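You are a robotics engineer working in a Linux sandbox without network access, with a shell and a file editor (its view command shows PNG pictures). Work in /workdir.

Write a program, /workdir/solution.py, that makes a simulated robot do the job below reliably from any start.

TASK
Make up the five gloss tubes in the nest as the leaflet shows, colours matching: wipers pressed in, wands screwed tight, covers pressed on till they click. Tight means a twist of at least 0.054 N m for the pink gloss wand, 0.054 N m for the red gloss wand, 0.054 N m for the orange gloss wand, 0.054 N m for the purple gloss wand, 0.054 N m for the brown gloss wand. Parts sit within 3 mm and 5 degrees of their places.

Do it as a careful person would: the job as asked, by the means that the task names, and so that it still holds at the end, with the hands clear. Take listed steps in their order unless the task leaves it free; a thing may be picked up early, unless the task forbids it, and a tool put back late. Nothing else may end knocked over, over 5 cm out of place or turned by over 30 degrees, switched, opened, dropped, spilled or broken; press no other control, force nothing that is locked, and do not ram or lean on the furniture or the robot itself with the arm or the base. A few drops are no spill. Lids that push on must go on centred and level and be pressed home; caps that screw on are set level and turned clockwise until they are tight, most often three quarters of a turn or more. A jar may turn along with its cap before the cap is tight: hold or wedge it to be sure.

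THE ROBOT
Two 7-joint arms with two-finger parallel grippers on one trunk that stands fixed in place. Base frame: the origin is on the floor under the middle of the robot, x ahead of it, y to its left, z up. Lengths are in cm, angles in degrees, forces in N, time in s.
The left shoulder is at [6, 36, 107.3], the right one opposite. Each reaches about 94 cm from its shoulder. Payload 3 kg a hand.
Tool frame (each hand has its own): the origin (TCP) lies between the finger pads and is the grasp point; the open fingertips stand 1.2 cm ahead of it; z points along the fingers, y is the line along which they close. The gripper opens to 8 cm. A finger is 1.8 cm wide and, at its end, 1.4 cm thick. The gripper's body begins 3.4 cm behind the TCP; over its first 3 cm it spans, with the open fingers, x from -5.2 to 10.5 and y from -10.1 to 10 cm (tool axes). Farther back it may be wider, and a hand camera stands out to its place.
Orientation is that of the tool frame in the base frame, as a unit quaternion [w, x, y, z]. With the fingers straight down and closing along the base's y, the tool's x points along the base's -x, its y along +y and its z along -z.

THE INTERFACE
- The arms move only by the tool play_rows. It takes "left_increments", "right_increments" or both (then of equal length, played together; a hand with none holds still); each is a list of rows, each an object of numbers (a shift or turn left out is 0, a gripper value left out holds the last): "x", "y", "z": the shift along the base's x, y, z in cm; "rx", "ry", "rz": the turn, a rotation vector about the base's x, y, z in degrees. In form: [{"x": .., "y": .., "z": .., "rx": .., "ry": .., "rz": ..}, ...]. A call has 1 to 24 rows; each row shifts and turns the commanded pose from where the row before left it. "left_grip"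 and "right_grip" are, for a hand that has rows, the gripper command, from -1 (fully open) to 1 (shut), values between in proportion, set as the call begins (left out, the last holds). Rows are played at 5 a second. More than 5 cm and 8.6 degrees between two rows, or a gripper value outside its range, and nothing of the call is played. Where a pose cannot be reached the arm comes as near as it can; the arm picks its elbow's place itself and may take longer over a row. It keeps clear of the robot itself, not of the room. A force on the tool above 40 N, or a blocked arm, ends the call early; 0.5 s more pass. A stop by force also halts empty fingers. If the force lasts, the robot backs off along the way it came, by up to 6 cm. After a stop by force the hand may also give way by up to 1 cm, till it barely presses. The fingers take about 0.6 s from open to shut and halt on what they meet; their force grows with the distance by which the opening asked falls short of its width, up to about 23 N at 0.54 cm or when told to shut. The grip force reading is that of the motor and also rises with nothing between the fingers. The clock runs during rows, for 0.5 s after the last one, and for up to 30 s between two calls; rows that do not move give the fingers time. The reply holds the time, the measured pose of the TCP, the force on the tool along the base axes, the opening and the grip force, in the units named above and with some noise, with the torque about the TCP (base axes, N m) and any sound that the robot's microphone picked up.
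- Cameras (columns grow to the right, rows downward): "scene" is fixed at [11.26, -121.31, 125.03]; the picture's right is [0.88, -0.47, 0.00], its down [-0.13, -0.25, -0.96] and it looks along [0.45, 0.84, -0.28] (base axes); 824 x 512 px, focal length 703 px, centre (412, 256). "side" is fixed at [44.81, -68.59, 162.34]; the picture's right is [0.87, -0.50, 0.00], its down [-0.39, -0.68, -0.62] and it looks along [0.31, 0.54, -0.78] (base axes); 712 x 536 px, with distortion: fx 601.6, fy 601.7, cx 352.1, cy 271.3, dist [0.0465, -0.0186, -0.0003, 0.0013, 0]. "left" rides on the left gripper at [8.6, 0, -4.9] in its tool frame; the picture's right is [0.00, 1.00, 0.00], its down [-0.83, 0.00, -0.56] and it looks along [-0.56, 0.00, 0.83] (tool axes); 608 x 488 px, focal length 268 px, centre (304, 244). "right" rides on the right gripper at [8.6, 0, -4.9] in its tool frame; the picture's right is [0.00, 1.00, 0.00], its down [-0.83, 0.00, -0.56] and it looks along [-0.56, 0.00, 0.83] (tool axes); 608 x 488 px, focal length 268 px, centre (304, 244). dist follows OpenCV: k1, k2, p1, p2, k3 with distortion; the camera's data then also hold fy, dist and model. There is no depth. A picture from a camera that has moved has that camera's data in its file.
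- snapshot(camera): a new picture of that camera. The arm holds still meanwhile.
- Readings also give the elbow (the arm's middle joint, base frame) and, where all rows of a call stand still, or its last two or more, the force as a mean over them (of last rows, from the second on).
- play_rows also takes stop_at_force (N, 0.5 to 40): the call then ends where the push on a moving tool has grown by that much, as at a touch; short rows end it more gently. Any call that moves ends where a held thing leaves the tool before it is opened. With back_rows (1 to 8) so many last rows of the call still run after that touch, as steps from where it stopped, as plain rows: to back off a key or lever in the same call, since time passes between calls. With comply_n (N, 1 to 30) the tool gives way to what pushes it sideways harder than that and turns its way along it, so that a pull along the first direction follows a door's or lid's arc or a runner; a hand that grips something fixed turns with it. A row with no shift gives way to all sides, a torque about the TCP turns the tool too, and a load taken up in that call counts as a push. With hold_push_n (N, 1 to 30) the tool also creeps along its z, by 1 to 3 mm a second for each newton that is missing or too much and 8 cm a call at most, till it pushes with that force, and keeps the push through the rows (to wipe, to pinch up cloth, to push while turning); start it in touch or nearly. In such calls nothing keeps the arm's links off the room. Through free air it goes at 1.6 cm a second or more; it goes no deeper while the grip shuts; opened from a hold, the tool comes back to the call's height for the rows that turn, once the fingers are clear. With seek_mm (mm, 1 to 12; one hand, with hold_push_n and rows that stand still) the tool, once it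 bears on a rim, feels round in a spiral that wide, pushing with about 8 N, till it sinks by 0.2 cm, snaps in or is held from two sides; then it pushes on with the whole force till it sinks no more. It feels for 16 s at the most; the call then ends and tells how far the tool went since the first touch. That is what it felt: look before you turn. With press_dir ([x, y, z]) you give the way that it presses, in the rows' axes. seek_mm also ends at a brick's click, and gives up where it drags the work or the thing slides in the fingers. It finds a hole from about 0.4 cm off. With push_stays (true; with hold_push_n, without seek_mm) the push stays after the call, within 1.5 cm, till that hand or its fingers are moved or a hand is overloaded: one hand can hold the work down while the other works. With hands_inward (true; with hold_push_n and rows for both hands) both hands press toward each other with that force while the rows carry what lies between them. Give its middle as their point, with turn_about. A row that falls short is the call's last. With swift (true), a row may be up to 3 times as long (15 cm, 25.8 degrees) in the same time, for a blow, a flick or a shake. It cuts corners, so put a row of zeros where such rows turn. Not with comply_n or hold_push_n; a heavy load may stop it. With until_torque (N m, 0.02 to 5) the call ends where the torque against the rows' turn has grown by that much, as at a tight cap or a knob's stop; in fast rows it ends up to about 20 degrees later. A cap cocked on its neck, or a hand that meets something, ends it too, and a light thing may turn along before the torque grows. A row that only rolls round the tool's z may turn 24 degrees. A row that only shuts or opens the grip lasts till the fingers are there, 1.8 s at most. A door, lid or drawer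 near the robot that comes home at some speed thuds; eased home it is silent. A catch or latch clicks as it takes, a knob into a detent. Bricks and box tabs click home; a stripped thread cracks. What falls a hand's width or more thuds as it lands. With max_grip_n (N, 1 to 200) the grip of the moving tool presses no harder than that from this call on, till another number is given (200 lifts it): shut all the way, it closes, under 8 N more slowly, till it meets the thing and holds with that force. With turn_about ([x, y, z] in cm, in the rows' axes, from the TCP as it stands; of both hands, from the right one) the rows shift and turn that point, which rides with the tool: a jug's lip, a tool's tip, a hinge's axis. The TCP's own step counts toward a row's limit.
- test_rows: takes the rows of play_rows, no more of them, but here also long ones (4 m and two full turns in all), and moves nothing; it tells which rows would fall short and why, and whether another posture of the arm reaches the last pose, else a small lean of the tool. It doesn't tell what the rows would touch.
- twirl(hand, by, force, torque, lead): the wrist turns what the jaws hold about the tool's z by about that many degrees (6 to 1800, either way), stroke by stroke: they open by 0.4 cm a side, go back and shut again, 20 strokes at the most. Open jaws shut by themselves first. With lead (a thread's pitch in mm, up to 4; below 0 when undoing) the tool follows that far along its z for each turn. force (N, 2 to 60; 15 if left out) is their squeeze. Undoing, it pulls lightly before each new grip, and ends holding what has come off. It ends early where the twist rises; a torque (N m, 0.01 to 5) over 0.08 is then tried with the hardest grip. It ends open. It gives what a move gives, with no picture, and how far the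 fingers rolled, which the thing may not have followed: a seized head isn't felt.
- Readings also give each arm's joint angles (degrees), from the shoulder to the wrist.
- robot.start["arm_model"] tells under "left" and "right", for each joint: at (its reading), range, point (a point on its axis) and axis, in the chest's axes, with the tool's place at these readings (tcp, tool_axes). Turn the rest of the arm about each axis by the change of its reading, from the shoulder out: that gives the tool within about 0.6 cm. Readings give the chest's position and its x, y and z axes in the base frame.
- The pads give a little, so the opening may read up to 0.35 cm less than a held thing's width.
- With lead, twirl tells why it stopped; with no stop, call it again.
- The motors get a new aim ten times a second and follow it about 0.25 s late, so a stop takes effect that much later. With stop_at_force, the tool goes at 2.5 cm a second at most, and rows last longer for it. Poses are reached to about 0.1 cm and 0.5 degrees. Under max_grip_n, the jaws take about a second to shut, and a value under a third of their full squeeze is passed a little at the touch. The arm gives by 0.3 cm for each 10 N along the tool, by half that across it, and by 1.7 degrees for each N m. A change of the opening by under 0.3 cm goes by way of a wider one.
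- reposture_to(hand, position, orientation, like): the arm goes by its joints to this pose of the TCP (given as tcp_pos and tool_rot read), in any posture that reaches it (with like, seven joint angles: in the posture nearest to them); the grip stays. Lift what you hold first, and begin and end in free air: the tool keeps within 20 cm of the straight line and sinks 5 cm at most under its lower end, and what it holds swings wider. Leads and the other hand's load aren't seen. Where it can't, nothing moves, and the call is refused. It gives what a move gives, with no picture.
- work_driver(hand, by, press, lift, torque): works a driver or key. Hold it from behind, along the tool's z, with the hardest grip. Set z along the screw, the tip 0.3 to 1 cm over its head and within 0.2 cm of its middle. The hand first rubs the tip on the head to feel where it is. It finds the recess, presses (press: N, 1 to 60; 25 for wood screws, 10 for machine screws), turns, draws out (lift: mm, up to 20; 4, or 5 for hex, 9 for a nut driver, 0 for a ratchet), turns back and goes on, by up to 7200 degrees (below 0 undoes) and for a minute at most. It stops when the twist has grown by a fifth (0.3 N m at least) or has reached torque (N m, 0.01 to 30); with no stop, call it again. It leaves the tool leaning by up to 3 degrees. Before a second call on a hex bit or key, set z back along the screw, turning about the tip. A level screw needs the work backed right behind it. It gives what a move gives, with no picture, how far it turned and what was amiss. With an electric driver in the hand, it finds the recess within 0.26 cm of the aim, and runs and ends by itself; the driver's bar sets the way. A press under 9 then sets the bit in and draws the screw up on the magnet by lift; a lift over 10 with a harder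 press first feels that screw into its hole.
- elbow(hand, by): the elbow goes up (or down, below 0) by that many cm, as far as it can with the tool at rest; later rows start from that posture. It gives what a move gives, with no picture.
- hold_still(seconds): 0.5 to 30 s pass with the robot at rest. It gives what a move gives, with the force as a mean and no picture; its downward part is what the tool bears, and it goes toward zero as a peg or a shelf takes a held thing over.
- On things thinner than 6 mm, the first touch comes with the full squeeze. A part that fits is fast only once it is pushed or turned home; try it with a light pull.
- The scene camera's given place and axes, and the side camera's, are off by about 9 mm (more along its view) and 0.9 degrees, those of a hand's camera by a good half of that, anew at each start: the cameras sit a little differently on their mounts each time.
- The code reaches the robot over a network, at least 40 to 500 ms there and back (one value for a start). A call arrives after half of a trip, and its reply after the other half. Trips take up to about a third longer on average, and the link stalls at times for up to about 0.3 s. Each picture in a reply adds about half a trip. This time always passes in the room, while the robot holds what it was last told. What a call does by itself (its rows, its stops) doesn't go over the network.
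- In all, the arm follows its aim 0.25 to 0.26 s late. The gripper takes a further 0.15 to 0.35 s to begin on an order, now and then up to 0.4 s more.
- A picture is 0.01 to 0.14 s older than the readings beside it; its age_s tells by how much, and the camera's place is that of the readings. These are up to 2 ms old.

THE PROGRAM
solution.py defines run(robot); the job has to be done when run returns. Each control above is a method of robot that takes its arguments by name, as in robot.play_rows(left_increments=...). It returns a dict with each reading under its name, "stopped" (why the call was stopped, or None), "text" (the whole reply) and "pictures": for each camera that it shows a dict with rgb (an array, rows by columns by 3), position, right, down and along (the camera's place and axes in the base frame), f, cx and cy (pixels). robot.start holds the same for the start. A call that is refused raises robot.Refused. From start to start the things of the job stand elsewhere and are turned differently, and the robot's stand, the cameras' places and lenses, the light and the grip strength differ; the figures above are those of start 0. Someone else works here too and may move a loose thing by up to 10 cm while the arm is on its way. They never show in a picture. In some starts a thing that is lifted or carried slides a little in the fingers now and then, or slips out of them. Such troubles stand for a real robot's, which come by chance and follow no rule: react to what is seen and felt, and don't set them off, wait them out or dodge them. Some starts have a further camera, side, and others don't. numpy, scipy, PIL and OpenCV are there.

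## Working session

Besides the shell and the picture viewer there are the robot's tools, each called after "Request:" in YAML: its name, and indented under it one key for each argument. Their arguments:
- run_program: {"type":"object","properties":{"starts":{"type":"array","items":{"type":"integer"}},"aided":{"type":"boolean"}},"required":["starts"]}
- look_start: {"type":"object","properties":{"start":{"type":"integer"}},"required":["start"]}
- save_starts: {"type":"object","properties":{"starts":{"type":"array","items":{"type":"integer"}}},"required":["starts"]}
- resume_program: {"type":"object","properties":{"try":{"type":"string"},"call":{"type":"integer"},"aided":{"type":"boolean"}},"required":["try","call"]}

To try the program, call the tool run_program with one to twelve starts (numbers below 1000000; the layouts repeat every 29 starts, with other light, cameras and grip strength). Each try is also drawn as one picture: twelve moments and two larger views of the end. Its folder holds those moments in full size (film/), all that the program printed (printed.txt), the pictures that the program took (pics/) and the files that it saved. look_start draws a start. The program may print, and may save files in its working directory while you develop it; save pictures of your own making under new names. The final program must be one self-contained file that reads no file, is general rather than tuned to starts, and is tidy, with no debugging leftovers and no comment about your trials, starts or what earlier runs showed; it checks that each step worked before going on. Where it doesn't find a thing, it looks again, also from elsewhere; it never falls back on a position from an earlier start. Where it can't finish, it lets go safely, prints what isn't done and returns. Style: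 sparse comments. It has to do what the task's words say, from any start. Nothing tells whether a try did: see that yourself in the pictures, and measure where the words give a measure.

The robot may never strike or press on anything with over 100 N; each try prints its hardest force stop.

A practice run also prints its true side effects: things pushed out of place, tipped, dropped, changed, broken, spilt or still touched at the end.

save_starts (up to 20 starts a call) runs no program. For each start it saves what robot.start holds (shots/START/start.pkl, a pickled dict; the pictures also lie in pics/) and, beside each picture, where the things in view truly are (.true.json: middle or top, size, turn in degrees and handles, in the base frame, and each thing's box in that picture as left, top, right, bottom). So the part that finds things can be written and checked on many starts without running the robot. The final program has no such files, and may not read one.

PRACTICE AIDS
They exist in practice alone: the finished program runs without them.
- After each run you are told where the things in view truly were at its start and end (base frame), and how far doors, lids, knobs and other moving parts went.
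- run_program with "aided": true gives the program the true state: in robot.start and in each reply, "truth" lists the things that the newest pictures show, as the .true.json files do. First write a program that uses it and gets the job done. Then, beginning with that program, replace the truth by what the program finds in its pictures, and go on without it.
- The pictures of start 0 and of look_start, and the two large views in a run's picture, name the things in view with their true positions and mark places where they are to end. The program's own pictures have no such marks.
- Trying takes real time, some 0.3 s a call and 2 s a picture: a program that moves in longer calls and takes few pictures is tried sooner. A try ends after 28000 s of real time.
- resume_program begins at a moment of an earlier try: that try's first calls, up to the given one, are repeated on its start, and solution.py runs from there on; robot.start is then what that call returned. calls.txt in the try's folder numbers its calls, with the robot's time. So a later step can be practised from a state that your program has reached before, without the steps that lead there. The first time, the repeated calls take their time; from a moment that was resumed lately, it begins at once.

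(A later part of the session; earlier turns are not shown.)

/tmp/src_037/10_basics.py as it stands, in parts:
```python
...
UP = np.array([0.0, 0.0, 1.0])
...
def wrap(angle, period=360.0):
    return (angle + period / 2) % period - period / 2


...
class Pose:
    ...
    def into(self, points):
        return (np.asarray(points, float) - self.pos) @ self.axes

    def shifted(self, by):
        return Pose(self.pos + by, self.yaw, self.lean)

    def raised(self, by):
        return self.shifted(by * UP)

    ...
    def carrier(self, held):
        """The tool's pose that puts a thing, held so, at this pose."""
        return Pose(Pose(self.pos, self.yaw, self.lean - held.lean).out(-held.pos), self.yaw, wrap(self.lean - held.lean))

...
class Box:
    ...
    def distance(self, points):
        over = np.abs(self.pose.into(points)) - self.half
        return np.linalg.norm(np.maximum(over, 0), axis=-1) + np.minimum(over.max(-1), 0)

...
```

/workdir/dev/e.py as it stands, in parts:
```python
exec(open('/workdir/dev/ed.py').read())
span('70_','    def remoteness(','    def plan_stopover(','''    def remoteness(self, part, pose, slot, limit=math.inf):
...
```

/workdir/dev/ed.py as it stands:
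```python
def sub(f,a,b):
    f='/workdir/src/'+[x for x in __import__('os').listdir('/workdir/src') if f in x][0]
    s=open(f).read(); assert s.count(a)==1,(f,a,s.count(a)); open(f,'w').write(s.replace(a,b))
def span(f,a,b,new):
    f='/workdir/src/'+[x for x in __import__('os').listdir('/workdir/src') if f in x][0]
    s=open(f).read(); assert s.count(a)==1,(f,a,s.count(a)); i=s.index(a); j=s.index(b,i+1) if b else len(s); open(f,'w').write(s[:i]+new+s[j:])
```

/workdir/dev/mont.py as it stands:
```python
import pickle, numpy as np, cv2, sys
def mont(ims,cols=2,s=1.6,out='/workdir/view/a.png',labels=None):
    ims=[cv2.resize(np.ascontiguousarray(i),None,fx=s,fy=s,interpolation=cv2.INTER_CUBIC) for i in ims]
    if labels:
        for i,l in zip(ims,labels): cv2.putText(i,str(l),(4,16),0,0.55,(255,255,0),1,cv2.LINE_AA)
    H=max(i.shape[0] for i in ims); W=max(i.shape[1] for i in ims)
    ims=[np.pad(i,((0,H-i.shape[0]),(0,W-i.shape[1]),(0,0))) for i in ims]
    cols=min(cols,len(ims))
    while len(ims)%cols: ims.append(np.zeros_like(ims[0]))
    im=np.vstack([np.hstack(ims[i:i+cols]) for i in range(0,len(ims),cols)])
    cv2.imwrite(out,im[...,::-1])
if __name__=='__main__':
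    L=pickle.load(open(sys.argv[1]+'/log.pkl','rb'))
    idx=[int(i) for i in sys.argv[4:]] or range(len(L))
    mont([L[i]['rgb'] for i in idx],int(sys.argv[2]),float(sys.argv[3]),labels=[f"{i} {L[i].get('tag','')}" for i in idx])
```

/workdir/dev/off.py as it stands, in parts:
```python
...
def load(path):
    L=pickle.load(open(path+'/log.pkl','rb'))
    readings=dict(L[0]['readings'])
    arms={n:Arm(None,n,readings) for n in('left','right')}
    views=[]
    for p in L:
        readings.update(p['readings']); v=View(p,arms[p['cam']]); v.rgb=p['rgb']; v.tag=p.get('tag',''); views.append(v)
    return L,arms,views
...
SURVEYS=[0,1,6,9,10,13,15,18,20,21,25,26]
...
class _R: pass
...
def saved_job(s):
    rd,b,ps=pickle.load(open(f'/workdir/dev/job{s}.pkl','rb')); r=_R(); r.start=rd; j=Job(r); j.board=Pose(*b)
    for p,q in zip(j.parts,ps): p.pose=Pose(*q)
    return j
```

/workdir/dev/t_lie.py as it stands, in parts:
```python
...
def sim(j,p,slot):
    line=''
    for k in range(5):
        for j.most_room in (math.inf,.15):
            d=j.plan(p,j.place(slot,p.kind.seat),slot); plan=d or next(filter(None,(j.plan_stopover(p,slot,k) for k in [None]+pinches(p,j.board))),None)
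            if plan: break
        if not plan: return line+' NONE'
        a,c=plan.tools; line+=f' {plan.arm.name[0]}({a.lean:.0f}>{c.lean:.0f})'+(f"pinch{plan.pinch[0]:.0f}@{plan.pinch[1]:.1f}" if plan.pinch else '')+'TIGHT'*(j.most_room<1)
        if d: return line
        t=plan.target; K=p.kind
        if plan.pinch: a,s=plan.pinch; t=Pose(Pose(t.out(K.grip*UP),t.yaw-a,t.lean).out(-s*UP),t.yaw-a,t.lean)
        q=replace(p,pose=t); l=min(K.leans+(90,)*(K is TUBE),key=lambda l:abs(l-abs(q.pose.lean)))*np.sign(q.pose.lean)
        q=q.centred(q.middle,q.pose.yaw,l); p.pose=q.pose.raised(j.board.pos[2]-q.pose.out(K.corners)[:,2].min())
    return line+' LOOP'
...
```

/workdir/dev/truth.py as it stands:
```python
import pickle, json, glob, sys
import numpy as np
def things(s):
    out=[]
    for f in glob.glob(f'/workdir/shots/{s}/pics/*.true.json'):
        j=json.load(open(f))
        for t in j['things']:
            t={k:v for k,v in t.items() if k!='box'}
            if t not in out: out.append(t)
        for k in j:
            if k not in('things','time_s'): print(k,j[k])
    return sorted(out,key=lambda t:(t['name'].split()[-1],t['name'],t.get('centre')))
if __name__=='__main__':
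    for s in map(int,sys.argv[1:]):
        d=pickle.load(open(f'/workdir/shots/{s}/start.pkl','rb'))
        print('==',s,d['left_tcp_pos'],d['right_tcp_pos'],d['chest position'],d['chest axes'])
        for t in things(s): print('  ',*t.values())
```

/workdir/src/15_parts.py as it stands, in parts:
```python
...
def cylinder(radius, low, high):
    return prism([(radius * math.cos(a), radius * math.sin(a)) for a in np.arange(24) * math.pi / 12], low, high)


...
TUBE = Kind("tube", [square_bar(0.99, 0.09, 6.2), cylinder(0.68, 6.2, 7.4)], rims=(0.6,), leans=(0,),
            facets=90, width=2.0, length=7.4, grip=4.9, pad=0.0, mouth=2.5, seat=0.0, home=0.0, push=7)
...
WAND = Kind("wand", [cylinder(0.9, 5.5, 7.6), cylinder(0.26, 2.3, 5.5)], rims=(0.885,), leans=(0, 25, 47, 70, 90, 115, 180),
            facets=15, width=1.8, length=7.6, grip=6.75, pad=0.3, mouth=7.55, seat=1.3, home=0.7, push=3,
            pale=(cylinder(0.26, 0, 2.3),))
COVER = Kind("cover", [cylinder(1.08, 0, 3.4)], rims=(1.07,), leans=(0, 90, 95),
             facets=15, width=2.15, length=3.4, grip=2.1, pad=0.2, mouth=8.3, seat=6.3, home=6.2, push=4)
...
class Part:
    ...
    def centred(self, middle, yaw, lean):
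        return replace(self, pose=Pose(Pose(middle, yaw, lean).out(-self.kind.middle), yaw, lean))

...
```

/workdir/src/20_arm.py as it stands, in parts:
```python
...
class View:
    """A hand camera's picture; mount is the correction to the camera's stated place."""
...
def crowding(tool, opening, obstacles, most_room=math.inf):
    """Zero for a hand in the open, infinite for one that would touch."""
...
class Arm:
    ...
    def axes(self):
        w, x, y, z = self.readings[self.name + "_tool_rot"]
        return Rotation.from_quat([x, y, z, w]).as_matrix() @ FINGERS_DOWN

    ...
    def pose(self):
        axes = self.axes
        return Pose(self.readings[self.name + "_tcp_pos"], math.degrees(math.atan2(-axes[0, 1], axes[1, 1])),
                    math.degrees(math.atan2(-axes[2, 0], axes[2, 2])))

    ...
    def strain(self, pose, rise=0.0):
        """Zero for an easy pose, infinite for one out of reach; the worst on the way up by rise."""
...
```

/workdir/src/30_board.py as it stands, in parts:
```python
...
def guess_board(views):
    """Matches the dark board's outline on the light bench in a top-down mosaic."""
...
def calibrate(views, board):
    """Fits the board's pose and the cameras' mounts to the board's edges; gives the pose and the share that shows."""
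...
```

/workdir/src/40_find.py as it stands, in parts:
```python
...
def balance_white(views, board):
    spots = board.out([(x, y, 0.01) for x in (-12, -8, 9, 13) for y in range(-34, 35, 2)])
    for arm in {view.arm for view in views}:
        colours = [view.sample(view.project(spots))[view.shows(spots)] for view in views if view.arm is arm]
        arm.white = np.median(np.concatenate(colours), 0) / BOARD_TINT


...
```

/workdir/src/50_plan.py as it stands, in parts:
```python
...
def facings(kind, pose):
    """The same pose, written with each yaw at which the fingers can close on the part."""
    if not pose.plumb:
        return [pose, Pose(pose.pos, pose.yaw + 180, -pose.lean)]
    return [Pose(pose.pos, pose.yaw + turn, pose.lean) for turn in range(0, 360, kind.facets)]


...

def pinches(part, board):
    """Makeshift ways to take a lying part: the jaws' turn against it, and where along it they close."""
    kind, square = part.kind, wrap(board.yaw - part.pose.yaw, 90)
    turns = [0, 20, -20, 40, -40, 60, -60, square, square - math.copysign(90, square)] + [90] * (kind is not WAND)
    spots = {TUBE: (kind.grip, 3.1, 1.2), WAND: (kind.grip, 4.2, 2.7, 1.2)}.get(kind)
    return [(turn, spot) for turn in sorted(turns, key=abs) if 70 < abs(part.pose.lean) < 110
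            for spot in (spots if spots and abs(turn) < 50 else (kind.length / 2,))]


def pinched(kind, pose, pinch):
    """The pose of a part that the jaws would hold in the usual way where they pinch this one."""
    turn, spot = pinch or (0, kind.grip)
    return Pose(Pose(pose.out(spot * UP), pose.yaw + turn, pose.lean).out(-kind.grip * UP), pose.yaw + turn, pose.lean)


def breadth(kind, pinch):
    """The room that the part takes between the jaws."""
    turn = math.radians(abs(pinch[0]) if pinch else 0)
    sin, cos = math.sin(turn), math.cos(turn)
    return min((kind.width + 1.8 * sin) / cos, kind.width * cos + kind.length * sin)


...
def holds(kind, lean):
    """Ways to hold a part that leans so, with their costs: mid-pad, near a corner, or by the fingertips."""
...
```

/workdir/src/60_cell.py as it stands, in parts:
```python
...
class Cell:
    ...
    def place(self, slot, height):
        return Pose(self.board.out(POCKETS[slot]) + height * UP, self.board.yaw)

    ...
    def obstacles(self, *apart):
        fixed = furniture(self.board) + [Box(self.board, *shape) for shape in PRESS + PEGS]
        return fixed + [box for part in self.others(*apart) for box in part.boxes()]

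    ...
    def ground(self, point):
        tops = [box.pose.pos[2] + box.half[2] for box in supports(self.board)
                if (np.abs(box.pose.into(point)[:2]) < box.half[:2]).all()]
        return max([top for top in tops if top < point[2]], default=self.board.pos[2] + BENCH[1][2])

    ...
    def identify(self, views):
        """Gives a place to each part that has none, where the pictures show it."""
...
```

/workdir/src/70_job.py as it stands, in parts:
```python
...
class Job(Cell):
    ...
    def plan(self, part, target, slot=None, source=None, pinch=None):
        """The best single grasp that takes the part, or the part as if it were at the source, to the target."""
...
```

```bash
cd /workdir && cat dev/mkjobs.py; ls shots | tr '\n' ' '; cat src/40_find.py
```

```text
exec(open('/workdir/dev/off.py').read())
for s in map(int,sys.argv[1:]):
    L,arms,views,b=prepared(s); balance_white(views,b)
    j=job_for(L,arms,b); j.identify(views)
    pickle.dump((L[0]['readings'],(b.pos,b.yaw),[(p.pose.pos,p.pose.yaw,p.pose.lean) for p in j.parts]),open(f'/workdir/dev/job{s}.pkl','wb'))
0 1 10 11 12 13 14 15 16 17 18 19 2 20 21 22 23 24 25 26 27 28 3 4 5 6 7 8 9 

# ---------------------------------------------------------------- finding the parts

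def balance_white(views, board):
    spots = board.out([(x, y, 0.01) for x in (-12, -8, 9, 13) for y in range(-34, 35, 2)])
    for arm in {view.arm for view in views}:
        colours = [view.sample(view.project(spots))[view.shows(spots)] for view in views if view.arm is arm]
        arm.white = np.median(np.concatenate(colours), 0) / BOARD_TINT


def outline(view, kind, pose, blockers):
    """The visible outline: points in the part's frame, their pixels and outward normals."""
    hulls, pieces = [], []
    for solid in kind.solids:
        pixels = view.project(pose.out(solid))
        order = cv2.convexHull(pixels.astype(np.float32), returnPoints=False)[:, 0]
        sides = np.roll(pixels[order], -1, 0) - pixels[order]
        hulls.append((solid[order], pixels[order], sides, unit(sides[:, ::-1] * (1, -1))))
    for corners, pixels, sides, normals in hulls:
        run = np.r_[0, np.cumsum(np.linalg.norm(sides, axis=1))]
        spacing = max(2.0, run[-1] / 120)
        share, index = np.modf(np.interp(np.arange(spacing / 2, run[-1], spacing), run, np.arange(len(run))))
        share, index = share[:, None], index.astype(int)
        piece = np.c_[corners[index] * (1 - share) + np.roll(corners, -1, 0)[index] * share,
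                      pixels[index] + sides[index] * share, normals[index]]
        for _, others, _, facing in hulls:
            if others is not pixels:
                piece = piece[(((piece[:, 3:5] + piece[:, 5:])[:, None] - others) * facing).sum(2).max(1) > 0]
        pieces.append(piece)
    rows = np.concatenate(pieces)
    points = pose.out(rows[:, :3])
    rows = rows[view.shows(points + 0.3 * unit(view.eye - points), blockers)]
    return rows[:, :3], rows[:, 3:5], rows[:, 5:]


def best_views(views, point, blockers, count=8):
    around = point + 0.9 * np.r_[np.eye(3), -np.eye(3)]
    views = [view for view in views if view.shows(around, blockers).sum() >= 3]
    return sorted(views, key=lambda view: np.linalg.norm(view.eye - point))[:count]


def agreement(part, views, blockers, slack=0.15):
    """The share of the outline that shows as an edge, with the part's colour on its inside only."""
    steps = [np.zeros(4)]
    for view in views:
        _, pixels, normals = outline(view, part.kind, part.pose, blockers)
        if len(pixels):
            reach = normals * max(1.5, slack * view.focal / np.linalg.norm(view.eye - part.middle))
            inner, outer = view.sample(pixels - reach), view.sample(pixels + reach)
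            edge = ramp(np.linalg.norm(inner - outer, axis=1) / np.linalg.norm(inner + outer + 0.01, axis=1), 0.07, 0.2)
            inner, outer = (view.sample(pixels + side * reach, view.silhouette(part)) for side in (-1, 1))
            if part.kind is WIPER:
                steps.append(np.tanh(np.maximum(inner - outer, 0)))
            else:
                steps.append(np.maximum(inner, edge * min(0.7, 3 * inner.mean())) - outer)
    return float(np.concatenate(steps).mean())


def hollowness(part, views, blockers, top, radii):
    """Samples from -1 to 1 of how far one end of the part shows as a light ring around a dark hole."""
    height, facing = top * part.kind.length, part.pose.axes[:, 2] * (1 if top else -1)
    steps = [np.zeros(2)]
    for view in views:
        hole, ring = (part.pose.out(cylinder(radius, height, height)) for radius in radii)
        seen = view.shows(ring, blockers) & (unit(view.eye - ring) @ facing > 0.45)
        image = view.silhouette(part) if part.kind is WIPER else np.log(view.hsv[..., 2])
        dark, light = (view.sample(view.project(circle), image) for circle in (hole, ring))
        steps.append(np.tanh(2 * (light - dark))[seen])
    return np.concatenate(steps)


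def likeness(part, views, blockers):
    """The agreement of a loose part, with what else speaks for its way up."""
    extra = 0.04 * (part.pose.lean in (0, 90))
    if part.kind is WIPER:
        extra = 0.4 * np.r_[hollowness(part, views, blockers, False, (0.2, 0.38)),
                            hollowness(part, views, blockers, True, (0.3, 0.54))].mean()
    return agreement(part, views, blockers) + extra


def right_shade(part, views):
    """Tells white from the board's grey, and orange from brown, which has its hue but is duller."""
    points = np.concatenate([part.middle + (part.pose.out(part.kind.solids[0]) - part.middle) * k for k in (0.2, 0.5, 0.8)])
    _, saturation, value = np.percentile(np.hstack([view.hsv_at(points) for view in views]), 75, axis=1)
    vividness = 10 * (saturation - 0.86) + math.log(value)
    return {"white": saturation < 0.24, "orange": vividness > -0.2, "brown": vividness < 0.2}.get(part.colour, True)


def measure_outline(view, part, blockers, reach_cm):
    points, pixels, normals = outline(view, part.kind, part.pose, blockers)
    if not len(points):
        return points, pixels, normals
    reach = math.ceil(max(1.5, reach_cm * view.focal / np.linalg.norm(view.eye - part.middle)))
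    offsets, colours = view.profiles(pixels, normals, reach)
    mask = view.profiles(pixels, normals, reach, view.silhouette(part))[1]
    step = np.clip(np.roll(mask, 8, 1) - np.roll(mask, -8, 1), 0, 1)
    strength = np.linalg.norm(slope(colours), axis=2)
    found, height, index = peaks(offsets, strength, step ** 2 / (1 + (offsets / reach) ** 2))
    rows = np.arange(len(step))
    clear = (height > 0.08 * np.linalg.norm(colours[rows, index], axis=1)) & (step[rows, index] > 0.4)
    return points[clear], (pixels + found[:, None] * normals)[clear], normals[clear]


def measure_rims(view, part, blockers, reach_cm):
    points = np.concatenate([cylinder(radius, part.kind.length, 0)[:24] for radius in part.kind.rims])
    places = part.pose.out(points)
    points = points[view.shows(places, blockers) & (unit(view.eye - places) @ part.pose.axes[:, 2] > 0.4)]
    if not len(points):
        return points, points[:, :2], points[:, :2]
    pixels = view.project(part.pose.out(points))
    normals = unit(view.project(part.pose.out(points + 0.01 * np.cross(UP, points))) - pixels)[:, ::-1] * (1, -1)
    reach = math.ceil(max(1.0, reach_cm * view.focal / np.linalg.norm(view.eye - part.middle)))
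    offsets, colours = view.profiles(pixels, normals, reach)
    found, height, index = peaks(offsets, np.linalg.norm(slope(colours), axis=2), 1 / (1 + 4 * (offsets / reach) ** 2))
    clear = height > 0.1 * np.linalg.norm(colours[np.arange(len(colours)), index], axis=1)
    return points[clear], (pixels + found[:, None] * normals)[clear], normals[clear]


def fit_part(part, views, blockers, freedom, reaches):
    """The part, moved onto its outlines; freedom's rows are likely changes of x, y, z, yaw and lean."""
    start, amounts = np.r_[part.middle, part.pose.yaw, part.pose.lean], np.zeros(len(freedom))

    def moved(amounts):
        values = start + amounts @ freedom
        return part.centred(values[:3], *values[3:])

    def misfit(amounts, measured):
        pose = moved(amounts).pose
        return np.concatenate([((view.project(pose.out(points)) - pixels) * normals).sum(1)
                               for view, points, pixels, normals in measured] + [[0.0]])

    for reach in reaches:
        measures = (measure_outline, measure_rims) if reach < 0.15 else (measure_outline,)
        measured = [(view, *measure(view, moved(amounts), blockers, reach)) for view in views for measure in measures]
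        for _ in range(4):
            errors = misfit(amounts, measured)
            slopes = np.array([misfit(amounts + 0.01 * row, measured) - errors for row in np.eye(len(freedom))]) / 0.01
            weighted = slopes / (1 + (errors / (0.4 + 4 * reach)) ** 2)
            stiffness = weighted @ slopes.T + 4 * np.eye(len(freedom))
            amounts = amounts - np.linalg.solve(stiffness, weighted @ errors + 4 * amounts)
    return moved(amounts)


def freedom_of(part):
    if part.pose.plumb or part.kind is COVER and abs(part.pose.lean) == 90:
        return np.diag([1.0, 1.0, 0.02, 20.0 * (part.kind is TUBE or not part.pose.plumb), 0.0])[:4]
    return np.diag([1.0, 1.0, 0.03, 20.0, 1.0] if part.kind is WIPER else [1.0, 1.0, 0.5, 20.0, 10.0])


def pose_in_hand(part, held, views):
    """Where the part now is in the fingers; the given pose, unless it has clearly slid."""
    down, grip = -views[-1].tool.axes[2], part.kind.grip * UP
    views, expected = [view.from_hand() for view in views], replace(part, pose=held)

    def slid(by, turn):
        return replace(part, pose=Pose(Pose(held.out(grip) + by, 0, held.lean + turn).out(-grip), 0, held.lean + turn))

    across = (0.04 + 0.3 * abs(down[0])) * np.cross(down, (0, 1, 0))
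    freedom = np.array([np.r_[slid(by, turn).middle - expected.middle, 0, turn]
                        for by, turn in ((0.5 * down, 0), (across, 0), ((0, 0.05, 0), 0), (0, 4))])
    guesses = [slid(by * down, turn) for by in np.arange(-0.3, part.kind.slide, 0.3)
               for turn in (0, -6, 6, -14, 14, -25, 25)]
    guesses.sort(key=lambda guess: -agreement(guess, views, (), 0.15))
    fits = [fit_part(guess, views, (), freedom, (0.2, 0.15, 0.08, 0.05)) for guess in [expected] + guesses[:2]]
    best = max(fits, key=lambda fit: agreement(fit, views, (), 0.06))
    clearly = agreement(best, views, (), 0.12) > agreement(expected, views, (), 0.12) + 0.12
    return best.pose if clearly and np.linalg.norm(best.pose.pos - held.pos) > 0.3 else held


def right_way_round(cover, views, blockers):
    """The cover, turned end for end if its gold band and its opening show at the other end."""
    ring = cylinder(COVER.width / 2, 0.27, COVER.length - 0.27)
    points, facing = cover.pose.out(ring), unit(ring * (1, 1, 0)) @ cover.pose.axes.T
    leads = [np.zeros(2)]
    for view in views:
        seen = view.shows(points, blockers) & ((unit(view.eye - points) * facing).sum(1) > 0.35)
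        golden = ramp(wrap(view.hsv_at(points)[0] - COLOURS[cover.colour][0]), 0, 20).reshape(2, -1)
        leads.append((golden[0] - golden[1])[seen.reshape(2, -1).all(0)])
    bottom, top = (hollowness(cover, views, blockers, end, (0.4, 0.96)).mean() for end in (False, True))
    if 2 * np.concatenate(leads).mean() + bottom - top > (-0.45 if cover.pose.lean == 0 else 0):
        return cover
    return replace(cover, pose=Pose(cover.pose.out(COVER.length * UP), cover.pose.yaw + 180, 180 - cover.pose.lean))


def coloured_lumps(views, colour, board, known):
    """Lumps of space that have the colour in nearly every view, without the known boxes."""
    cell, blockers = 0.5, furniture(board)
    grid = np.stack(np.meshgrid(*(np.arange(a, b, cell) for a, b in zip(*SEARCH)), indexing="ij"), -1)
    points = board.out(grid.reshape(len(grid), -1, 3)).astype(np.float32)
    hits = sum(cv2.remap(view.mask(COLOURS[colour]), view.project(points).astype(np.float32), None, cv2.INTER_NEAREST)
               for view in views)
    index = np.flatnonzero(hits > 1.9)
    points = points.reshape(-1, 3)[index]
    yes, votes = np.zeros(len(points)), np.zeros(len(points))
    for view in views:
        seen = np.flatnonzero(view.shows(points, blockers))
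        hsv = view.hsv_at(points[seen])
        mine = tint(hsv, COLOURS[colour])
        others = np.max([tint(hsv, COLOURS[name]) for name in COLOURS if name != colour], 0)
        yes[seen] += mine
        votes[seen] += mine + (1 - mine) * (1 - 0.8 * others)
    solid = (yes > 1.9) & (yes > 0.66 * votes)
    for box in blockers + known:
        solid[solid] = box.distance(points[solid]) > 0.3
    volume = np.zeros(grid.shape[:3], bool)
    volume.flat[index[solid]] = True
    labels, count = ndimage.label(volume)
    lumps = [points[labels.flat[index] == k + 1] for k in range(count)]
    return sorted((lump for lump in lumps if len(lump) * cell ** 3 > 1.5), key=len, reverse=True)[:8]


def ends(lump):
    """What lies at either end of a lump that may be two parts side by side."""
    along = lump[:, :2] @ np.linalg.eigh(np.cov(lump[:, :2].T))[1][:, 1]
    return [lump[along < along.min() + 2.3], lump[along > along.max() - 2.3]] if np.ptp(along) > 3.2 else [lump]


def white_specks(views, board, known):
    """Small bright spots just above the ground, without the known boxes; each as a lump of one point."""
    xs, ys, _ = (np.arange(a, b, 0.2) for a, b in zip(*SEARCH))
    grid = np.stack(np.broadcast_arrays(xs[:, None], ys[None, :], 0.0), -1)
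    for low, high in SUPPORTS:
        grid[((grid > low) & (grid < high))[..., :2].all(-1), 2] = high[2] + 1.0
    points, total, count = board.out(grid), 0.0, 1.0
    for view in views:
        _, saturation, value = cv2.split(view.sample(view.project(points), view.hsv))
        bright = ramp(ndimage.white_tophat(np.log(value), 9), 0.05, 0.4) * ramp(saturation, 0.4, 0.25)
        seen = view.shows(points, furniture(board)) & (np.linalg.norm(points - view.eye, axis=-1) < 45)
        total, count = total + seen * ndimage.gaussian_filter(bright, 1.8), count + seen
    spots = np.minimum(*(ndimage.white_tophat(total / count, bar) for bar in ((1, 11), (11, 1))))
    tops = (spots == ndimage.maximum_filter(spots, 7)) & (spots > 0.12)
    found = points[tops][np.argsort(-spots[tops])]
    return [point[None] for point in found if all(box.distance(point) > 0.3 for box in known)][:8]


def poses_for(kind, lump, ground):
    """The ways a part of this kind could stand, lie or lean in the lump."""
    middle = lump.mean(0)
    turns = [(yaw, lean) for lean in kind.leans for yaw in (range(0, 360, 20) if 0 < lean < 180 else (0,))]
    if kind is TUBE:
        axis = np.linalg.eigh(np.cov(lump.T))[1][:, 2]
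        turns += [(30, 0), (60, 0)]
        turns += [(math.degrees(math.atan2(y, x)), math.degrees(math.acos(z)))
                  for x, y, z in (axis, -axis) if abs(z) < 0.98]
    body = np.concatenate(kind.solids if kind is WIPER else kind.solids[:1])
    poses = []
    for yaw, lean in turns:
        pose = Pose(Pose(middle, yaw, lean).out(-body.mean(0)), yaw, lean)
        heights = pose.out(body)[:, 2]
        sunk = ground(middle) - heights.min()
        poses.append(pose.raised(sunk) if abs(sunk) < max(1.2, 0.4 * np.ptp(heights)) else pose)
    return poses


def explain(part, lump, views, blockers, ground):
    """The part's best fit to the lump, and how well it agrees with the pictures."""
    views = best_views(views, lump.mean(0), blockers)
    if not views:
        return 0.0, part
    guesses = [replace(part, pose=pose) for pose in poses_for(part.kind, lump, ground)]
    slack = min(0.45, part.kind.length / 6)
    guesses.sort(key=lambda guess: -agreement(guess, views[:4], blockers, slack))
    best_by_lean = [next(guess for guess in guesses if guess.pose.lean == lean) for lean in part.kind.leans]
    fits = [fit_part(guess, views, blockers, freedom_of(guess), (max(0.3, 1.6 * slack), 0.8 * slack, 0.15, 0.08))
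            for guess in (guesses if part.kind is WIPER else dict.fromkeys(guesses[:3] + best_by_lean))]
    scores = [likeness(fit, views, blockers) * (fit.pose.pos[2] > ground(fit.pose.pos) - 1) for fit in fits]
    score, best = max(zip(scores, fits), key=lambda pair: pair[0])
    if not right_shade(best, views) or any(box.distance(best.middle) < 0.3 for box in blockers):
        return 0.0, best
    return score, right_way_round(best, views, blockers) if part.kind is COVER else best
```

Request:
save_starts:
  starts: [313]

```text
shots/313: start.pkl, pics/000_scene.true.json, pics/000_right.true.json, pics/000_left.true.json, pics/000_side.true.json
```

```bash
cd /workdir && cat > dev/t_313.py <<'E'
exec(open('/workdir/dev/off.py').read())
import os
st=pickle.load(open('shots/313/start.pkl','rb'))
r=_R(); r.start=st; j=Job(r)
def views_of(run,lo,hi):
    out=[]
    for f in sorted(glob.glob(f'runs/{run}/pics/*.json'),key=lambda f:int(os.path.basename(f).split('_')[0])):
        n,cam=os.path.basename(f)[:-5].split('_'); n=int(n)
        if not lo<=n<=hi or cam not in('left','right'): continue
        p=json.load(open(f)); p['rgb']=cv2.imread(f[:-4]+'png')[...,::-1].copy()
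        C=np.array([p[k] for k in('right','down','along')]).T
        T=C@np.array([[0,1,0],[-.829,0,-.559],[-.559,0,.829]])
        pos=np.array(p['position'])-T@[8.6,0,-4.9]; x,y,z,w=Rotation.from_matrix(T).as_quat()
        a=[a for a in j.arms if a.name==cam][0]
        a.readings.update({cam+'_tcp_pos':pos,cam+'_tool_rot':[w,x,y,z],cam+'_opening':3.0})
        v=View(p,a); v.rgb=p['rgb']; v.n=n; out.append(v)
    return out
V=views_of('039_start313',1,62); print([v.n for v in V])
j.board,sh=calibrate(V[4:],guess_board(V)); balance_white(V[4:],j.board); print(j.board.pos,j.board.yaw,sh)
for i,p in enumerate(j.parts):
    if i!=15: p.slot=i%5; p.pose=j.place(p.slot,p.kind.home); p.fast=True
j.identify(views_of('039_start313',897,950))
p=j.parts[15]; print(j.board.into(p.middle),p.pose.yaw,p.pose.lean)
pickle.dump((dict((k,v) for k,v in st.items() if k!='pictures'),(j.board.pos,j.board.yaw),[(p.pose.pos,p.pose.yaw,p.pose.lean) for p in j.parts]),open('dev/job313.pkl','wb'))
E
python dev/t_313.py
```

```text
[1, 2, 4, 7, 13, 16, 20, 23, 27, 30, 34, 37, 45, 48, 52, 55, 59, 62]
[65.51 -0.92 75.93] 0.011686230468290561 0.8787522071806946
[ 10.88 -19.57   1.09] 79.86612625791003 90.0
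```

```bash
cd /workdir && cat > dev/t_313b.py <<'E'
exec(open('/workdir/dev/off.py').read())
j=saved_job(313)
for i,p in enumerate(j.parts):
    if i!=15: p.slot=i%5; p.fast=True
p=j.parts[15]; obs=j.obstacles(p); print([a.shoulder for a in j.arms])
names=['bench','board','nest','racktop','tuberack','leaflet','leg0','leg1','bin']
for j.most_room in (math.inf,.15):
    print('room',j.most_room,'direct',j.plan(p,j.place(0,COVER.seat),0))
    for k in [None]+pinches(p,j.board):
        pl=j.plan(p,p.pose,pinch=k); print(k,pl and (pl.cost,pl.way))
for f in facings(COVER,p.pose):
    for c,h in holds(COVER,f.lean):
        t=f.carrier(h); 
        s=[a.strain(t) for a in j.arms]
        if min(s)==math.inf: continue
        line=''
        for d in (0,.7,1.4,2.1):
            tt=t.shifted(Pose((0,0,0),p.pose.yaw).out((d,0,0)))
            line+=str([names[i] if i<9 else i for i,o in enumerate(obs) if crowding(tt,3.0,[o],.15)==math.inf])
        print(round(t.yaw),round(t.lean),c,np.round(s,1),line)
E
python dev/t_313b.py
```

```text
[array([  6.  ,  35.99, 107.31]), array([  6.  , -36.01, 107.31])]
room inf direct None
None None
(0, 1.7) None
(10.14555997255826, 1.7) None
(20, 1.7) None
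(-20, 1.7) None
(40, 1.7) None
(-40, 1.7) None
(60, 1.7) None
(-60, 1.7) None
(-79.85444002744174, 1.7) None
(90, 1.7) None
room 0.15 direct None
None None
(0, 1.7) None
(10.14555997255826, 1.7) None
(20, 1.7) None
(-20, 1.7) None
(40, 1.7) None
(-40, 1.7) None
(60, 1.7) None
(-60, 1.7) None
(-79.85444002744174, 1.7) None
(90, 1.7) None
80 0 0 [inf  0.] ['board', 'racktop', 'leg1']['board', 'racktop', 'leg1']['board', 'racktop', 'leg1']['board', 'racktop']
80 0 0.8 [inf  0.] ['racktop', 'leg1']['racktop', 'leg1']['leg1']['leg1']
80 0 0.8 [inf  0.] ['leg1']['leg1'][]['racktop']
80 10 0 [inf 0.1] ['board', 'racktop', 'leg1']['board', 'racktop', 'leg1']['board']['board']
80 10 0.8 [inf 0.1] ['racktop', 'leg1']['racktop', 'leg1'][][]
80 10 0.8 [inf 0.1] ['racktop', 'leg1'][][][]
80 -10 0 [inf  0.] ['board', 'racktop', 'leg1']['board', 'racktop', 'leg1']['board', 'racktop', 'leg1']['board', 'racktop', 'leg1']
80 -10 0.8 [inf  0.] ['racktop', 'leg1']['racktop', 'leg1']['racktop', 'leg1']['racktop', 'leg1']
80 -10 0.8 [inf  0.] ['racktop', 'leg1']['racktop', 'leg1']['racktop', 'leg1']['racktop', 'leg1']
80 20 0 [inf 0.4] ['board', 'leg1']['board', 'leg1']['board', 59]['board', 'leaflet', 30, 53, 59]
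80 20 0.8 [inf 0.3] ['racktop', 'leg1']['leg1'][59][53, 59]
80 20 0.8 [inf 0.4] ['leg1'][59][53, 59]['leaflet', 29, 30, 39, 40, 53, 59]
80 -20 0 [inf  0.] ['board', 'racktop', 'leg1']['board', 'racktop', 'leg1']['board', 'racktop', 'leg1']['board', 'racktop', 'leg1']
80 -20 0.8 [inf 0.1] ['racktop', 'leg1']['racktop', 'leg1']['racktop', 'leg1']['racktop', 'leg1']
80 -20 0.8 [inf  0.] ['racktop', 'leg1']['racktop', 'leg1']['racktop', 'leg1']['racktop', 'leg1']
80 28 0 [inf 0.9] ['board', 'leg1', 53, 59]['board', 'nest', 'leaflet', 'leg1', 30, 40, 53, 59]['board', 'nest', 'leaflet', 29, 30, 39, 40, 53, 59]['board', 'nest', 'leaflet', 29, 30, 39, 40, 53, 54, 59]
80 28 0.8 [inf 0.8] ['leg1', 59]['leg1', 53, 59][30, 53, 59]['leaflet', 29, 30, 39, 53, 59]
80 28 0.8 [inf  1.] ['board', 'leaflet', 'leg1', 53, 59]['board', 'leaflet', 30, 39, 40, 53, 59]['board', 'leaflet', 29, 30, 39, 40, 53, 59]['board', 'leaflet', 29, 30, 39, 53, 54, 59]
80 -28 0 [inf 0.1] ['board', 'racktop', 'leg1', 20]['board', 'racktop', 'leg1', 20]['board', 'racktop', 'leg1', 20]['board', 'racktop', 'leg1']
80 -28 0.8 [inf 0.1] ['board', 'racktop', 'leg1']['board', 'racktop', 'leg1', 20]['board', 'racktop', 'leg1', 20]['board', 'racktop', 'leg1', 20]
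80 -28 0.8 [inf 0.1] ['racktop', 'leg1']['racktop', 'leg1']['racktop', 'leg1']['racktop', 'leg1']
80 36 0 [inf 1.8] ['board', 'leg1', 30, 39, 40, 53, 59]['board', 'nest', 'leaflet', 'leg1', 29, 30, 39, 40, 53, 59]['board', 'nest', 'leaflet', 29, 30, 39, 40, 53, 54, 59]['board', 'nest', 'leaflet', 29, 30, 40, 53, 54, 59]
80 36 0.8 [inf 1.7] ['leg1', 30, 39, 53, 59]['nest', 'leaflet', 'leg1', 29, 30, 39, 40, 53, 59]['nest', 'leaflet', 29, 30, 40, 53, 54, 59]['nest', 'leaflet', 29, 30, 39, 40, 53, 54, 59]
80 -36 0 [inf 0.1] ['bench', 'board', 'racktop', 'leg1', 20]['bench', 'board', 'racktop', 'leg1', 20]['bench', 'board', 'racktop', 'leg1', 20]['bench', 'board', 'racktop', 'leg1', 20]
80 -36 0.8 [inf 0.1] ['bench', 'board', 'racktop', 'leg1', 20]['bench', 'board', 'racktop', 'leg1', 20]['bench', 'board', 'racktop', 'leg1', 20]['bench', 'board', 'racktop', 'leg1', 20]
80 -36 0.8 [inf 0.1] ['bench', 'board', 'racktop', 'leg1', 20]['bench', 'board', 'racktop', 'leg1', 20]['bench', 'board', 'racktop', 'leg1', 20]['bench', 'board', 'racktop', 'leg1']
80 -45 0 [inf 0.1] ['bench', 'board', 'racktop', 'leg1', 20]['bench', 'board', 'racktop', 'leg1', 20]['bench', 'board', 'racktop', 'leg1', 20]['bench', 'board', 'racktop', 'leg1', 20]
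80 -45 0.8 [inf 0.1] ['bench', 'board', 'racktop', 'leg1', 20]['bench', 'board', 'racktop', 'leg1', 20]['bench', 'board', 'racktop', 'leg1', 20]['bench', 'board', 'racktop', 'leg1', 20]
80 -45 0.8 [inf 0.1] ['bench', 'board', 'racktop', 'leg1', 20]['bench', 'board', 'racktop', 'leg1', 20]['bench', 'board', 'racktop', 'leg1', 20]['bench', 'board', 'racktop', 'leg1', 20]
260 45 0.8 [inf 1.3] ['board', 'racktop', 'leg1']['board', 'racktop', 'leg1']['board', 'racktop', 'leg1']['board', 'racktop', 'leg1']
260 54 0 [inf 1.3] ['board', 'racktop', 'leg1']['board', 'racktop', 'leg1']['board', 'racktop', 'leg1']['board', 'racktop', 'leg1']
260 54 0.8 [inf 1.3] ['racktop', 'leg1']['racktop', 'leg1']['racktop', 'leg1']['racktop', 'leg1']
260 54 0.8 [inf 1.3] ['board', 'racktop', 'leg1']['board', 'racktop', 'leg1']['board', 'racktop', 'leg1']['board', 'racktop', 'leg1']
```

```bash
cd /workdir && nproc && cat > dev/t_rack.py <<'E'
import sys
argv=sys.argv; sys.argv=['x','cases']
src=open('/workdir/dev/t_lie.py').read().split("if sys.argv[1]=='cases'")[0]
exec(src)
from multiprocessing import Pool
def case(n):
    rng=np.random.default_rng(n)
    s=rng.choice(SURVEYS+[313]); j=saved_job(s); kind=COVER; slot=int(rng.integers(5))
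    for i,p in enumerate(j.parts):
        if i//5<3 or i%5!=slot: p.slot=i%5; p.pose=j.place(p.slot,p.kind.home); p.fast=True
    p=j.parts[15+slot]
    while True:
        c=j.board.out((rng.uniform(-15,15),rng.uniform(-26,-14),.1))
        q=p.centred(c,rng.uniform(0,360),90*(n%4>0)).pose; q=q.raised(j.ground(c)-q.out(kind.corners)[:,2].min())
        ax=q.out(np.concatenate([cylinder(1.07,z,z) for z in np.linspace(0.01,3.39,9)]))+.02*UP
        if min(o.distance(ax).min() for o in j.obstacles(p))>0: break
    p.pose=q; t=time.time(); head=f'{n} {s} {slot} {j.board.into(p.middle)[:2].round(1)} {round(wrap(q.yaw))} {q.lean}'
    return head+sim(j,p,slot)+f' {time.time()-t:.0f}s'
if __name__=='__main__':
    ns=range(int(argv[1])) if len(argv)==2 else map(int,argv[1:])
    with Pool(4) as P:
        for l in P.imap(case,ns): print(l,flush=True)
E
OMP_NUM_THREADS=1 OPENBLAS_NUM_THREADS=1 timeout 560 python dev/t_rack.py 160 > /tmp/rack0.txt; wc -l /tmp/rack0.txt; grep -c NONE /tmp/rack0.txt; grep -E "NONE|LOOP" /tmp/rack0.txt
```

```text
2
160 /tmp/rack0.txt
39
1 15 2 [ -5.6 -20.9] -62 90.0 NONE 2s
5 20 4 [  9.2 -19.8] 103 90.0 NONE 1s
6 13 2 [ -4.7 -21.6] 135 90.0 NONE 2s
15 313 3 [  9.5 -21.9] 16 90.0 NONE 1s
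17 21 4 [-10.2 -19.3] 133 90.0 NONE 2s
29 313 0 [  0.2 -19.8] 95 90.0 NONE 1s
33 26 2 [  2.7 -21.7] -88 90.0 NONE 1s
47 1 3 [  7.6 -20.4] 37 90.0 NONE 1s
48 1 1 [  2.9 -19.8] -110 0.0 NONE 4s
49 0 1 [  2.8 -21.3] -135 90.0 NONE 1s
50 25 3 [ 10.  -19.4] -10 90.0 NONE 1s
52 313 3 [  2.2 -19.8] 2 0.0 NONE 4s
53 21 0 [  6.6 -22. ] -24 90.0 NONE 2s
65 6 0 [  0.5 -21.5] 82 90.0 NONE 2s
67 25 2 [  2.9 -20.8] 111 90.0 NONE 1s
78 21 2 [ -3.8 -19.2] 137 90.0 NONE 2s
85 21 0 [ -0.8 -20.4] 172 90.0 NONE 2s
90 20 1 [  5.5 -19.8] 151 90.0 NONE 1s
93 313 4 [  1.3 -20.5] 157 90.0 NONE 1s
95 13 2 [ -2.7 -20.3] 58 90.0 NONE 2s
97 1 3 [ -2.  -19.8] -8 90.0 NONE 2s
99 313 2 [  2.  -19.9] -10 90.0 NONE 1s
107 1 3 [ -0.7 -20. ] -95 90.0 NONE 1s
111 15 0 [ -9.9 -19.9] -123 90.0 NONE 1s
114 6 3 [  3.2 -18.3] 157 90.0 NONE 2s
115 20 3 [  3.1 -19.5] -64 90.0 NONE 1s
122 26 4 [ -9.7 -21.5] 75 90.0 NONE 1s
125 13 4 [ -0.2 -21.3] 65 90.0 NONE 2s
127 15 0 [ -8.7 -22.4] -32 90.0 NONE 2s
128 21 3 [ -0.8 -20.8] 145 0.0 NONE 6s
130 21 2 [  7.6 -20.5] 3 90.0 NONE 1s
131 15 3 [  3.  -19.6] 54 90.0 NONE 1s
133 15 4 [  0.4 -21.7] -153 90.0 NONE 1s
134 25 4 [  0.1 -19.5] -79 90.0 NONE 1s
137 15 4 [ -6.7 -20.9] -135 90.0 NONE 1s
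138 20 2 [  8.6 -19.3] -22 90.0 NONE 1s
146 26 4 [ -3.6 -20.9] 122 90.0 NONE 1s
155 1 1 [  9.9 -21.7] -128 90.0 NONE 1s
159 26 4 [  2.3 -21.7] 104 90.0 NONE 1s
```

```bash
cd /workdir && cat dev/ed.py && python - <<'E'
exec(open('/workdir/dev/ed.py').read())
sub('50_plan','''    spots = {TUBE: (kind.grip, 3.1, 1.2), WAND: (kind.grip, 4.2, 2.7, 1.2)}.get(kind)''','''    spots = {TUBE: (kind.grip, 3.1, 1.2), WAND: (kind.grip, 4.2, 2.7, 1.2), COVER: (1.7, 2.9, 0.5)}.get(kind)''')
E
OMP_NUM_THREADS=1 OPENBLAS_NUM_THREADS=1 timeout 560 python dev/t_rack.py $(grep -E "NONE|LOOP" /tmp/rack0.txt | cut -d' ' -f1) > /tmp/rack1.txt; grep -c NONE /tmp/rack1.txt; cat /tmp/rack1.txt; python dev/t_313b.py | grep -E "^\(|^room|^None" | grep -v "None$"
```

```text
def sub(f,a,b):
    f='/workdir/src/'+[x for x in __import__('os').listdir('/workdir/src') if f in x][0]
    s=open(f).read(); assert s.count(a)==1,(f,a,s.count(a)); open(f,'w').write(s.replace(a,b))
def span(f,a,b,new):
    f='/workdir/src/'+[x for x in __import__('os').listdir('/workdir/src') if f in x][0]
    s=open(f).read(); assert s.count(a)==1,(f,a,s.count(a)); i=s.index(a); j=s.index(b,i+1) if b else len(s); open(f,'w').write(s[:i]+new+s[j:])
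28
1 15 2 [ -5.6 -20.9] -62 90.0 NONE 2s
5 20 4 [  9.2 -19.8] 103 90.0 r(10>10)pinch-13@2.9TIGHT r(45>-45) 16s
6 13 2 [ -4.7 -21.6] 135 90.0 r(45>45)pinch-45@0.5TIGHT r(0>0) r(45>-45) 48s
15 313 3 [  9.5 -21.9] 16 90.0 NONE 2s
17 21 4 [-10.2 -19.3] 133 90.0 r(20>20)pinch-20@2.9 r(45>-45) 16s
29 313 0 [  0.2 -19.8] 95 90.0 NONE 2s
33 26 2 [  2.7 -21.7] -88 90.0 r(45>45)pinch-2@2.9 r(45>-45) 15s
47 1 3 [  7.6 -20.4] 37 90.0 NONE 2s
48 1 1 [  2.9 -19.8] -110 0.0 NONE 4s
49 0 1 [  2.8 -21.3] -135 90.0 r(45>45)pinch46@2.9TIGHT r(45>-45) 14s
50 25 3 [ 10.  -19.4] -10 90.0 NONE 2s
52 313 3 [  2.2 -19.8] 2 0.0 NONE 4s
53 21 0 [  6.6 -22. ] -24 90.0 NONE 3s
65 6 0 [  0.5 -21.5] 82 90.0 r(45>45)pinch8@0.5 r(0>0) l(45>-45) 42s
67 25 2 [  2.9 -20.8] 111 90.0 NONE 2s
78 21 2 [ -3.8 -19.2] 137 90.0 r(10>10)pinch-47@2.9TIGHT r(45>-45) 22s
85 21 0 [ -0.8 -20.4] 172 90.0 NONE 4s
90 20 1 [  5.5 -19.8] 151 90.0 NONE 2s
93 313 4 [  1.3 -20.5] 157 90.0 NONE 3s
95 13 2 [ -2.7 -20.3] 58 90.0 NONE 3s
97 1 3 [ -2.  -19.8] -8 90.0 NONE 3s
99 313 2 [  2.  -19.9] -10 90.0 NONE 3s
107 1 3 [ -0.7 -20. ] -95 90.0 NONE 3s
111 15 0 [ -9.9 -19.9] -123 90.0 r(0>0)pinch33@0.5TIGHT l(45>-45) 17s
114 6 3 [  3.2 -18.3] 157 90.0 NONE 3s
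115 20 3 [  3.1 -19.5] -64 90.0 NONE 2s
122 26 4 [ -9.7 -21.5] 75 90.0 NONE 3s
125 13 4 [ -0.2 -21.3] 65 90.0 r(45>45)pinch25@0.5TIGHT l(0>0) l(45>-45) 33s
127 15 0 [ -8.7 -22.4] -32 90.0 NONE 3s
128 21 3 [ -0.8 -20.8] 145 0.0 NONE 5s
130 21 2 [  7.6 -20.5] 3 90.0 NONE 3s
131 15 3 [  3.  -19.6] 54 90.0 NONE 2s
133 15 4 [  0.4 -21.7] -153 90.0 NONE 2s
134 25 4 [  0.1 -19.5] -79 90.0 r(0>0)pinch0@0.5TIGHT r(45>-45) 14s
137 15 4 [ -6.7 -20.9] -135 90.0 NONE 3s
138 20 2 [  8.6 -19.3] -22 90.0 NONE 2s
146 26 4 [ -3.6 -20.9] 122 90.0 NONE 3s
155 1 1 [  9.9 -21.7] -128 90.0 NONE 2s
159 26 4 [  2.3 -21.7] 104 90.0 r(45>45)pinch-14@0.5 r(0>0) r(45>-45) 21s
(10.14555997255826, 2.9) (np.float64(10.12863999001218), array([-0. ,  2.1,  0. ]))
(20, 2.9) (np.float64(13.075737002294506), array([-0.36,  2.07,  0.  ]))
```

```bash
cd /workdir && cp -r src /tmp/src_040a && python - <<'E'
exec(open('/workdir/dev/ed.py').read())
span('50_plan','def pinches(','def breadth(','''def pinches(part, board):
    """Makeshift ways to take a lying part: the jaws' turn against it, where along it they close, and how far short."""
    kind, square = part.kind, wrap(board.yaw - part.pose.yaw, 90)
    turns = [0, 20, -20, 40, -40, 60, -60, square, square - math.copysign(90, square)] + [90] * (kind is not WAND)
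    spots = {TUBE: (kind.grip, 3.1, 1.2), WAND: (kind.grip, 4.2, 2.7, 1.2), COVER: (1.7, 2.9, 0.5)}
    along = [(spot, 0) for spot in spots.get(kind, [kind.length / 2])]
    across = [(kind.length / 2, short) for short in [0] + [0.8, -0.8] * (kind is COVER)]
    return [(turn, *where) for turn in sorted(turns, key=abs) if 70 < abs(part.pose.lean) < 110
            for where in (along if abs(turn) < 50 else across)]


def pinched(kind, pose, pinch):
    """The pose of a part that the jaws would hold in the usual way where they pinch this one."""
    turn, spot, short = pinch or (0, kind.grip, 0)
    jaws = Pose(pose.out(spot * UP), pose.yaw + turn, pose.lean)
    return jaws.shifted((short - kind.grip) * jaws.axes[:, 2])


''')
s=open('dev/t_lie.py').read()
s=s.replace("a,s=plan.pinch; t=Pose(Pose(t.out(K.grip*UP)","a,s,sh=plan.pinch; t=Pose(Pose(t.out((K.grip-sh)*UP)").replace('@{plan.pinch[1]:.1f}','@{plan.pinch[1]:.1f}{plan.pinch[2]:+.1f}')
open('dev/t_lie.py','w').write(s)
E
OMP_NUM_THREADS=1 OPENBLAS_NUM_THREADS=1 timeout 560 python dev/t_rack.py $(grep -E "NONE|LOOP" /tmp/rack1.txt | cut -d' ' -f1) > /tmp/rack2.txt; grep -c NONE /tmp/rack2.txt; cat /tmp/rack2.txt
```

```text
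24
1 15 2 [ -5.6 -20.9] -62 90.0 NONE 3s
15 313 3 [  9.5 -21.9] 16 90.0 NONE 3s
29 313 0 [  0.2 -19.8] 95 90.0 NONE 3s
47 1 3 [  7.6 -20.4] 37 90.0 NONE 3s
48 1 1 [  2.9 -19.8] -110 0.0 NONE 4s
50 25 3 [ 10.  -19.4] -10 90.0 r(10>10)pinch-80@1.7-0.8TIGHT l(45>-45) 21s
52 313 3 [  2.2 -19.8] 2 0.0 NONE 4s
53 21 0 [  6.6 -22. ] -24 90.0 r(45>45)pinch-66@1.7+0.8 l(45>-45) 16s
67 25 2 [  2.9 -20.8] 111 90.0 NONE 4s
85 21 0 [ -0.8 -20.4] 172 90.0 NONE 5s
90 20 1 [  5.5 -19.8] 151 90.0 NONE 3s
93 313 4 [  1.3 -20.5] 157 90.0 NONE 3s
95 13 2 [ -2.7 -20.3] 58 90.0 NONE 4s
97 1 3 [ -2.  -19.8] -8 90.0 NONE 4s
99 313 2 [  2.  -19.9] -10 90.0 NONE 3s
107 1 3 [ -0.7 -20. ] -95 90.0 NONE 4s
114 6 3 [  3.2 -18.3] 157 90.0 NONE 4s
115 20 3 [  3.1 -19.5] -64 90.0 NONE 3s
122 26 4 [ -9.7 -21.5] 75 90.0 NONE 4s
127 15 0 [ -8.7 -22.4] -32 90.0 NONE 4s
128 21 3 [ -0.8 -20.8] 145 0.0 NONE 5s
130 21 2 [  7.6 -20.5] 3 90.0 NONE 3s
131 15 3 [  3.  -19.6] 54 90.0 NONE 3s
133 15 4 [  0.4 -21.7] -153 90.0 r(45>45)pinch63@1.7+0.8TIGHT r(45>-45) 10s
137 15 4 [ -6.7 -20.9] -135 90.0 NONE 4s
138 20 2 [  8.6 -19.3] -22 90.0 r(10>10)pinch-68@1.7-0.8TIGHT l(45>-45) 11s
146 26 4 [ -3.6 -20.9] 122 90.0 NONE 3s
155 1 1 [  9.9 -21.7] -128 90.0 NONE 2s
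```

```bash
cd /workdir && cp /tmp/src_040a/*.py src/ && python - <<'E'
exec(open('/workdir/dev/ed.py').read())
sub('50_plan','COVER: (1.7, 2.9, 0.5)','COVER: (1.7, 2.8, 0.6, 3.3, 0.1)')
s=open('dev/t_lie.py').read()
s=s.replace("a,s,sh=plan.pinch; t=Pose(Pose(t.out((K.grip-sh)*UP)","a,s=plan.pinch; t=Pose(Pose(t.out(K.grip*UP)").replace('@{plan.pinch[1]:.1f}{plan.pinch[2]:+.1f}','@{plan.pinch[1]:.1f}')
open('dev/t_lie.py','w').write(s)
E
OMP_NUM_THREADS=1 OPENBLAS_NUM_THREADS=1 timeout 560 python dev/t_rack.py $(grep -E "NONE|LOOP" /tmp/rack0.txt | cut -d' ' -f1) > /tmp/rack3.txt; grep -c NONE /tmp/rack3.txt; grep -v NONE /tmp/rack3.txt;  python dev/t_313b.py | grep -E "^\(|^room|^None" | grep -v "None$"
```

```text
24
1 15 2 [ -5.6 -20.9] -62 90.0 r(45>45)pinch-28@3.3TIGHT r(45>-45) 18s
5 20 4 [  9.2 -19.8] 103 90.0 r(10>10)pinch-13@3.3 r(45>-45) 13s
6 13 2 [ -4.7 -21.6] 135 90.0 r(45>45)pinch-45@0.1 r(0>0) r(45>-45) 48s
17 21 4 [-10.2 -19.3] 133 90.0 r(20>20)pinch-20@3.3 r(45>-45) 17s
33 26 2 [  2.7 -21.7] -88 90.0 r(45>45)pinch0@3.3 r(45>-45) 14s
49 0 1 [  2.8 -21.3] -135 90.0 r(45>45)pinch46@3.3TIGHT r(45>-45) 15s
65 6 0 [  0.5 -21.5] 82 90.0 r(45>45)pinch8@0.6 r(0>0) l(45>-45) 42s
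67 25 2 [  2.9 -20.8] 111 90.0 r(45>45)pinch-20@0.1TIGHT r(0>0) l(45>-45) 44s
78 21 2 [ -3.8 -19.2] 137 90.0 r(10>10)pinch-47@2.8TIGHT r(45>-45) 25s
95 13 2 [ -2.7 -20.3] 58 90.0 l(0>0)pinch32@3.3TIGHT r(45>-45) 24s
111 15 0 [ -9.9 -19.9] -123 90.0 r(0>0)pinch33@0.6TIGHT l(45>-45) 19s
125 13 4 [ -0.2 -21.3] 65 90.0 r(45>45)pinch25@0.1 l(0>0) l(45>-45) 40s
134 25 4 [  0.1 -19.5] -79 90.0 r(0>0)pinch0@0.1TIGHT r(45>-45) 18s
146 26 4 [ -3.6 -20.9] 122 90.0 r(45>45)pinch-32@0.1TIGHT r(0>0) r(45>-45) 32s
159 26 4 [  2.3 -21.7] 104 90.0 r(45>45)pinch-14@0.6 r(0>0) r(45>-45) 28s
(10.14555997255826, 2.8) (np.float64(10.38376582708179), array([-0. ,  2.1,  0. ]))
(10.14555997255826, 3.3) (np.float64(9.734501052205356), array([-0. ,  2.1,  0. ]))
(20, 3.3) (np.float64(12.971094661919881), array([-0.36,  2.07,  0.  ]))
(-20, 3.3) (np.float64(17.847067091651255), array([1.05, 1.82, 0.  ]))
```

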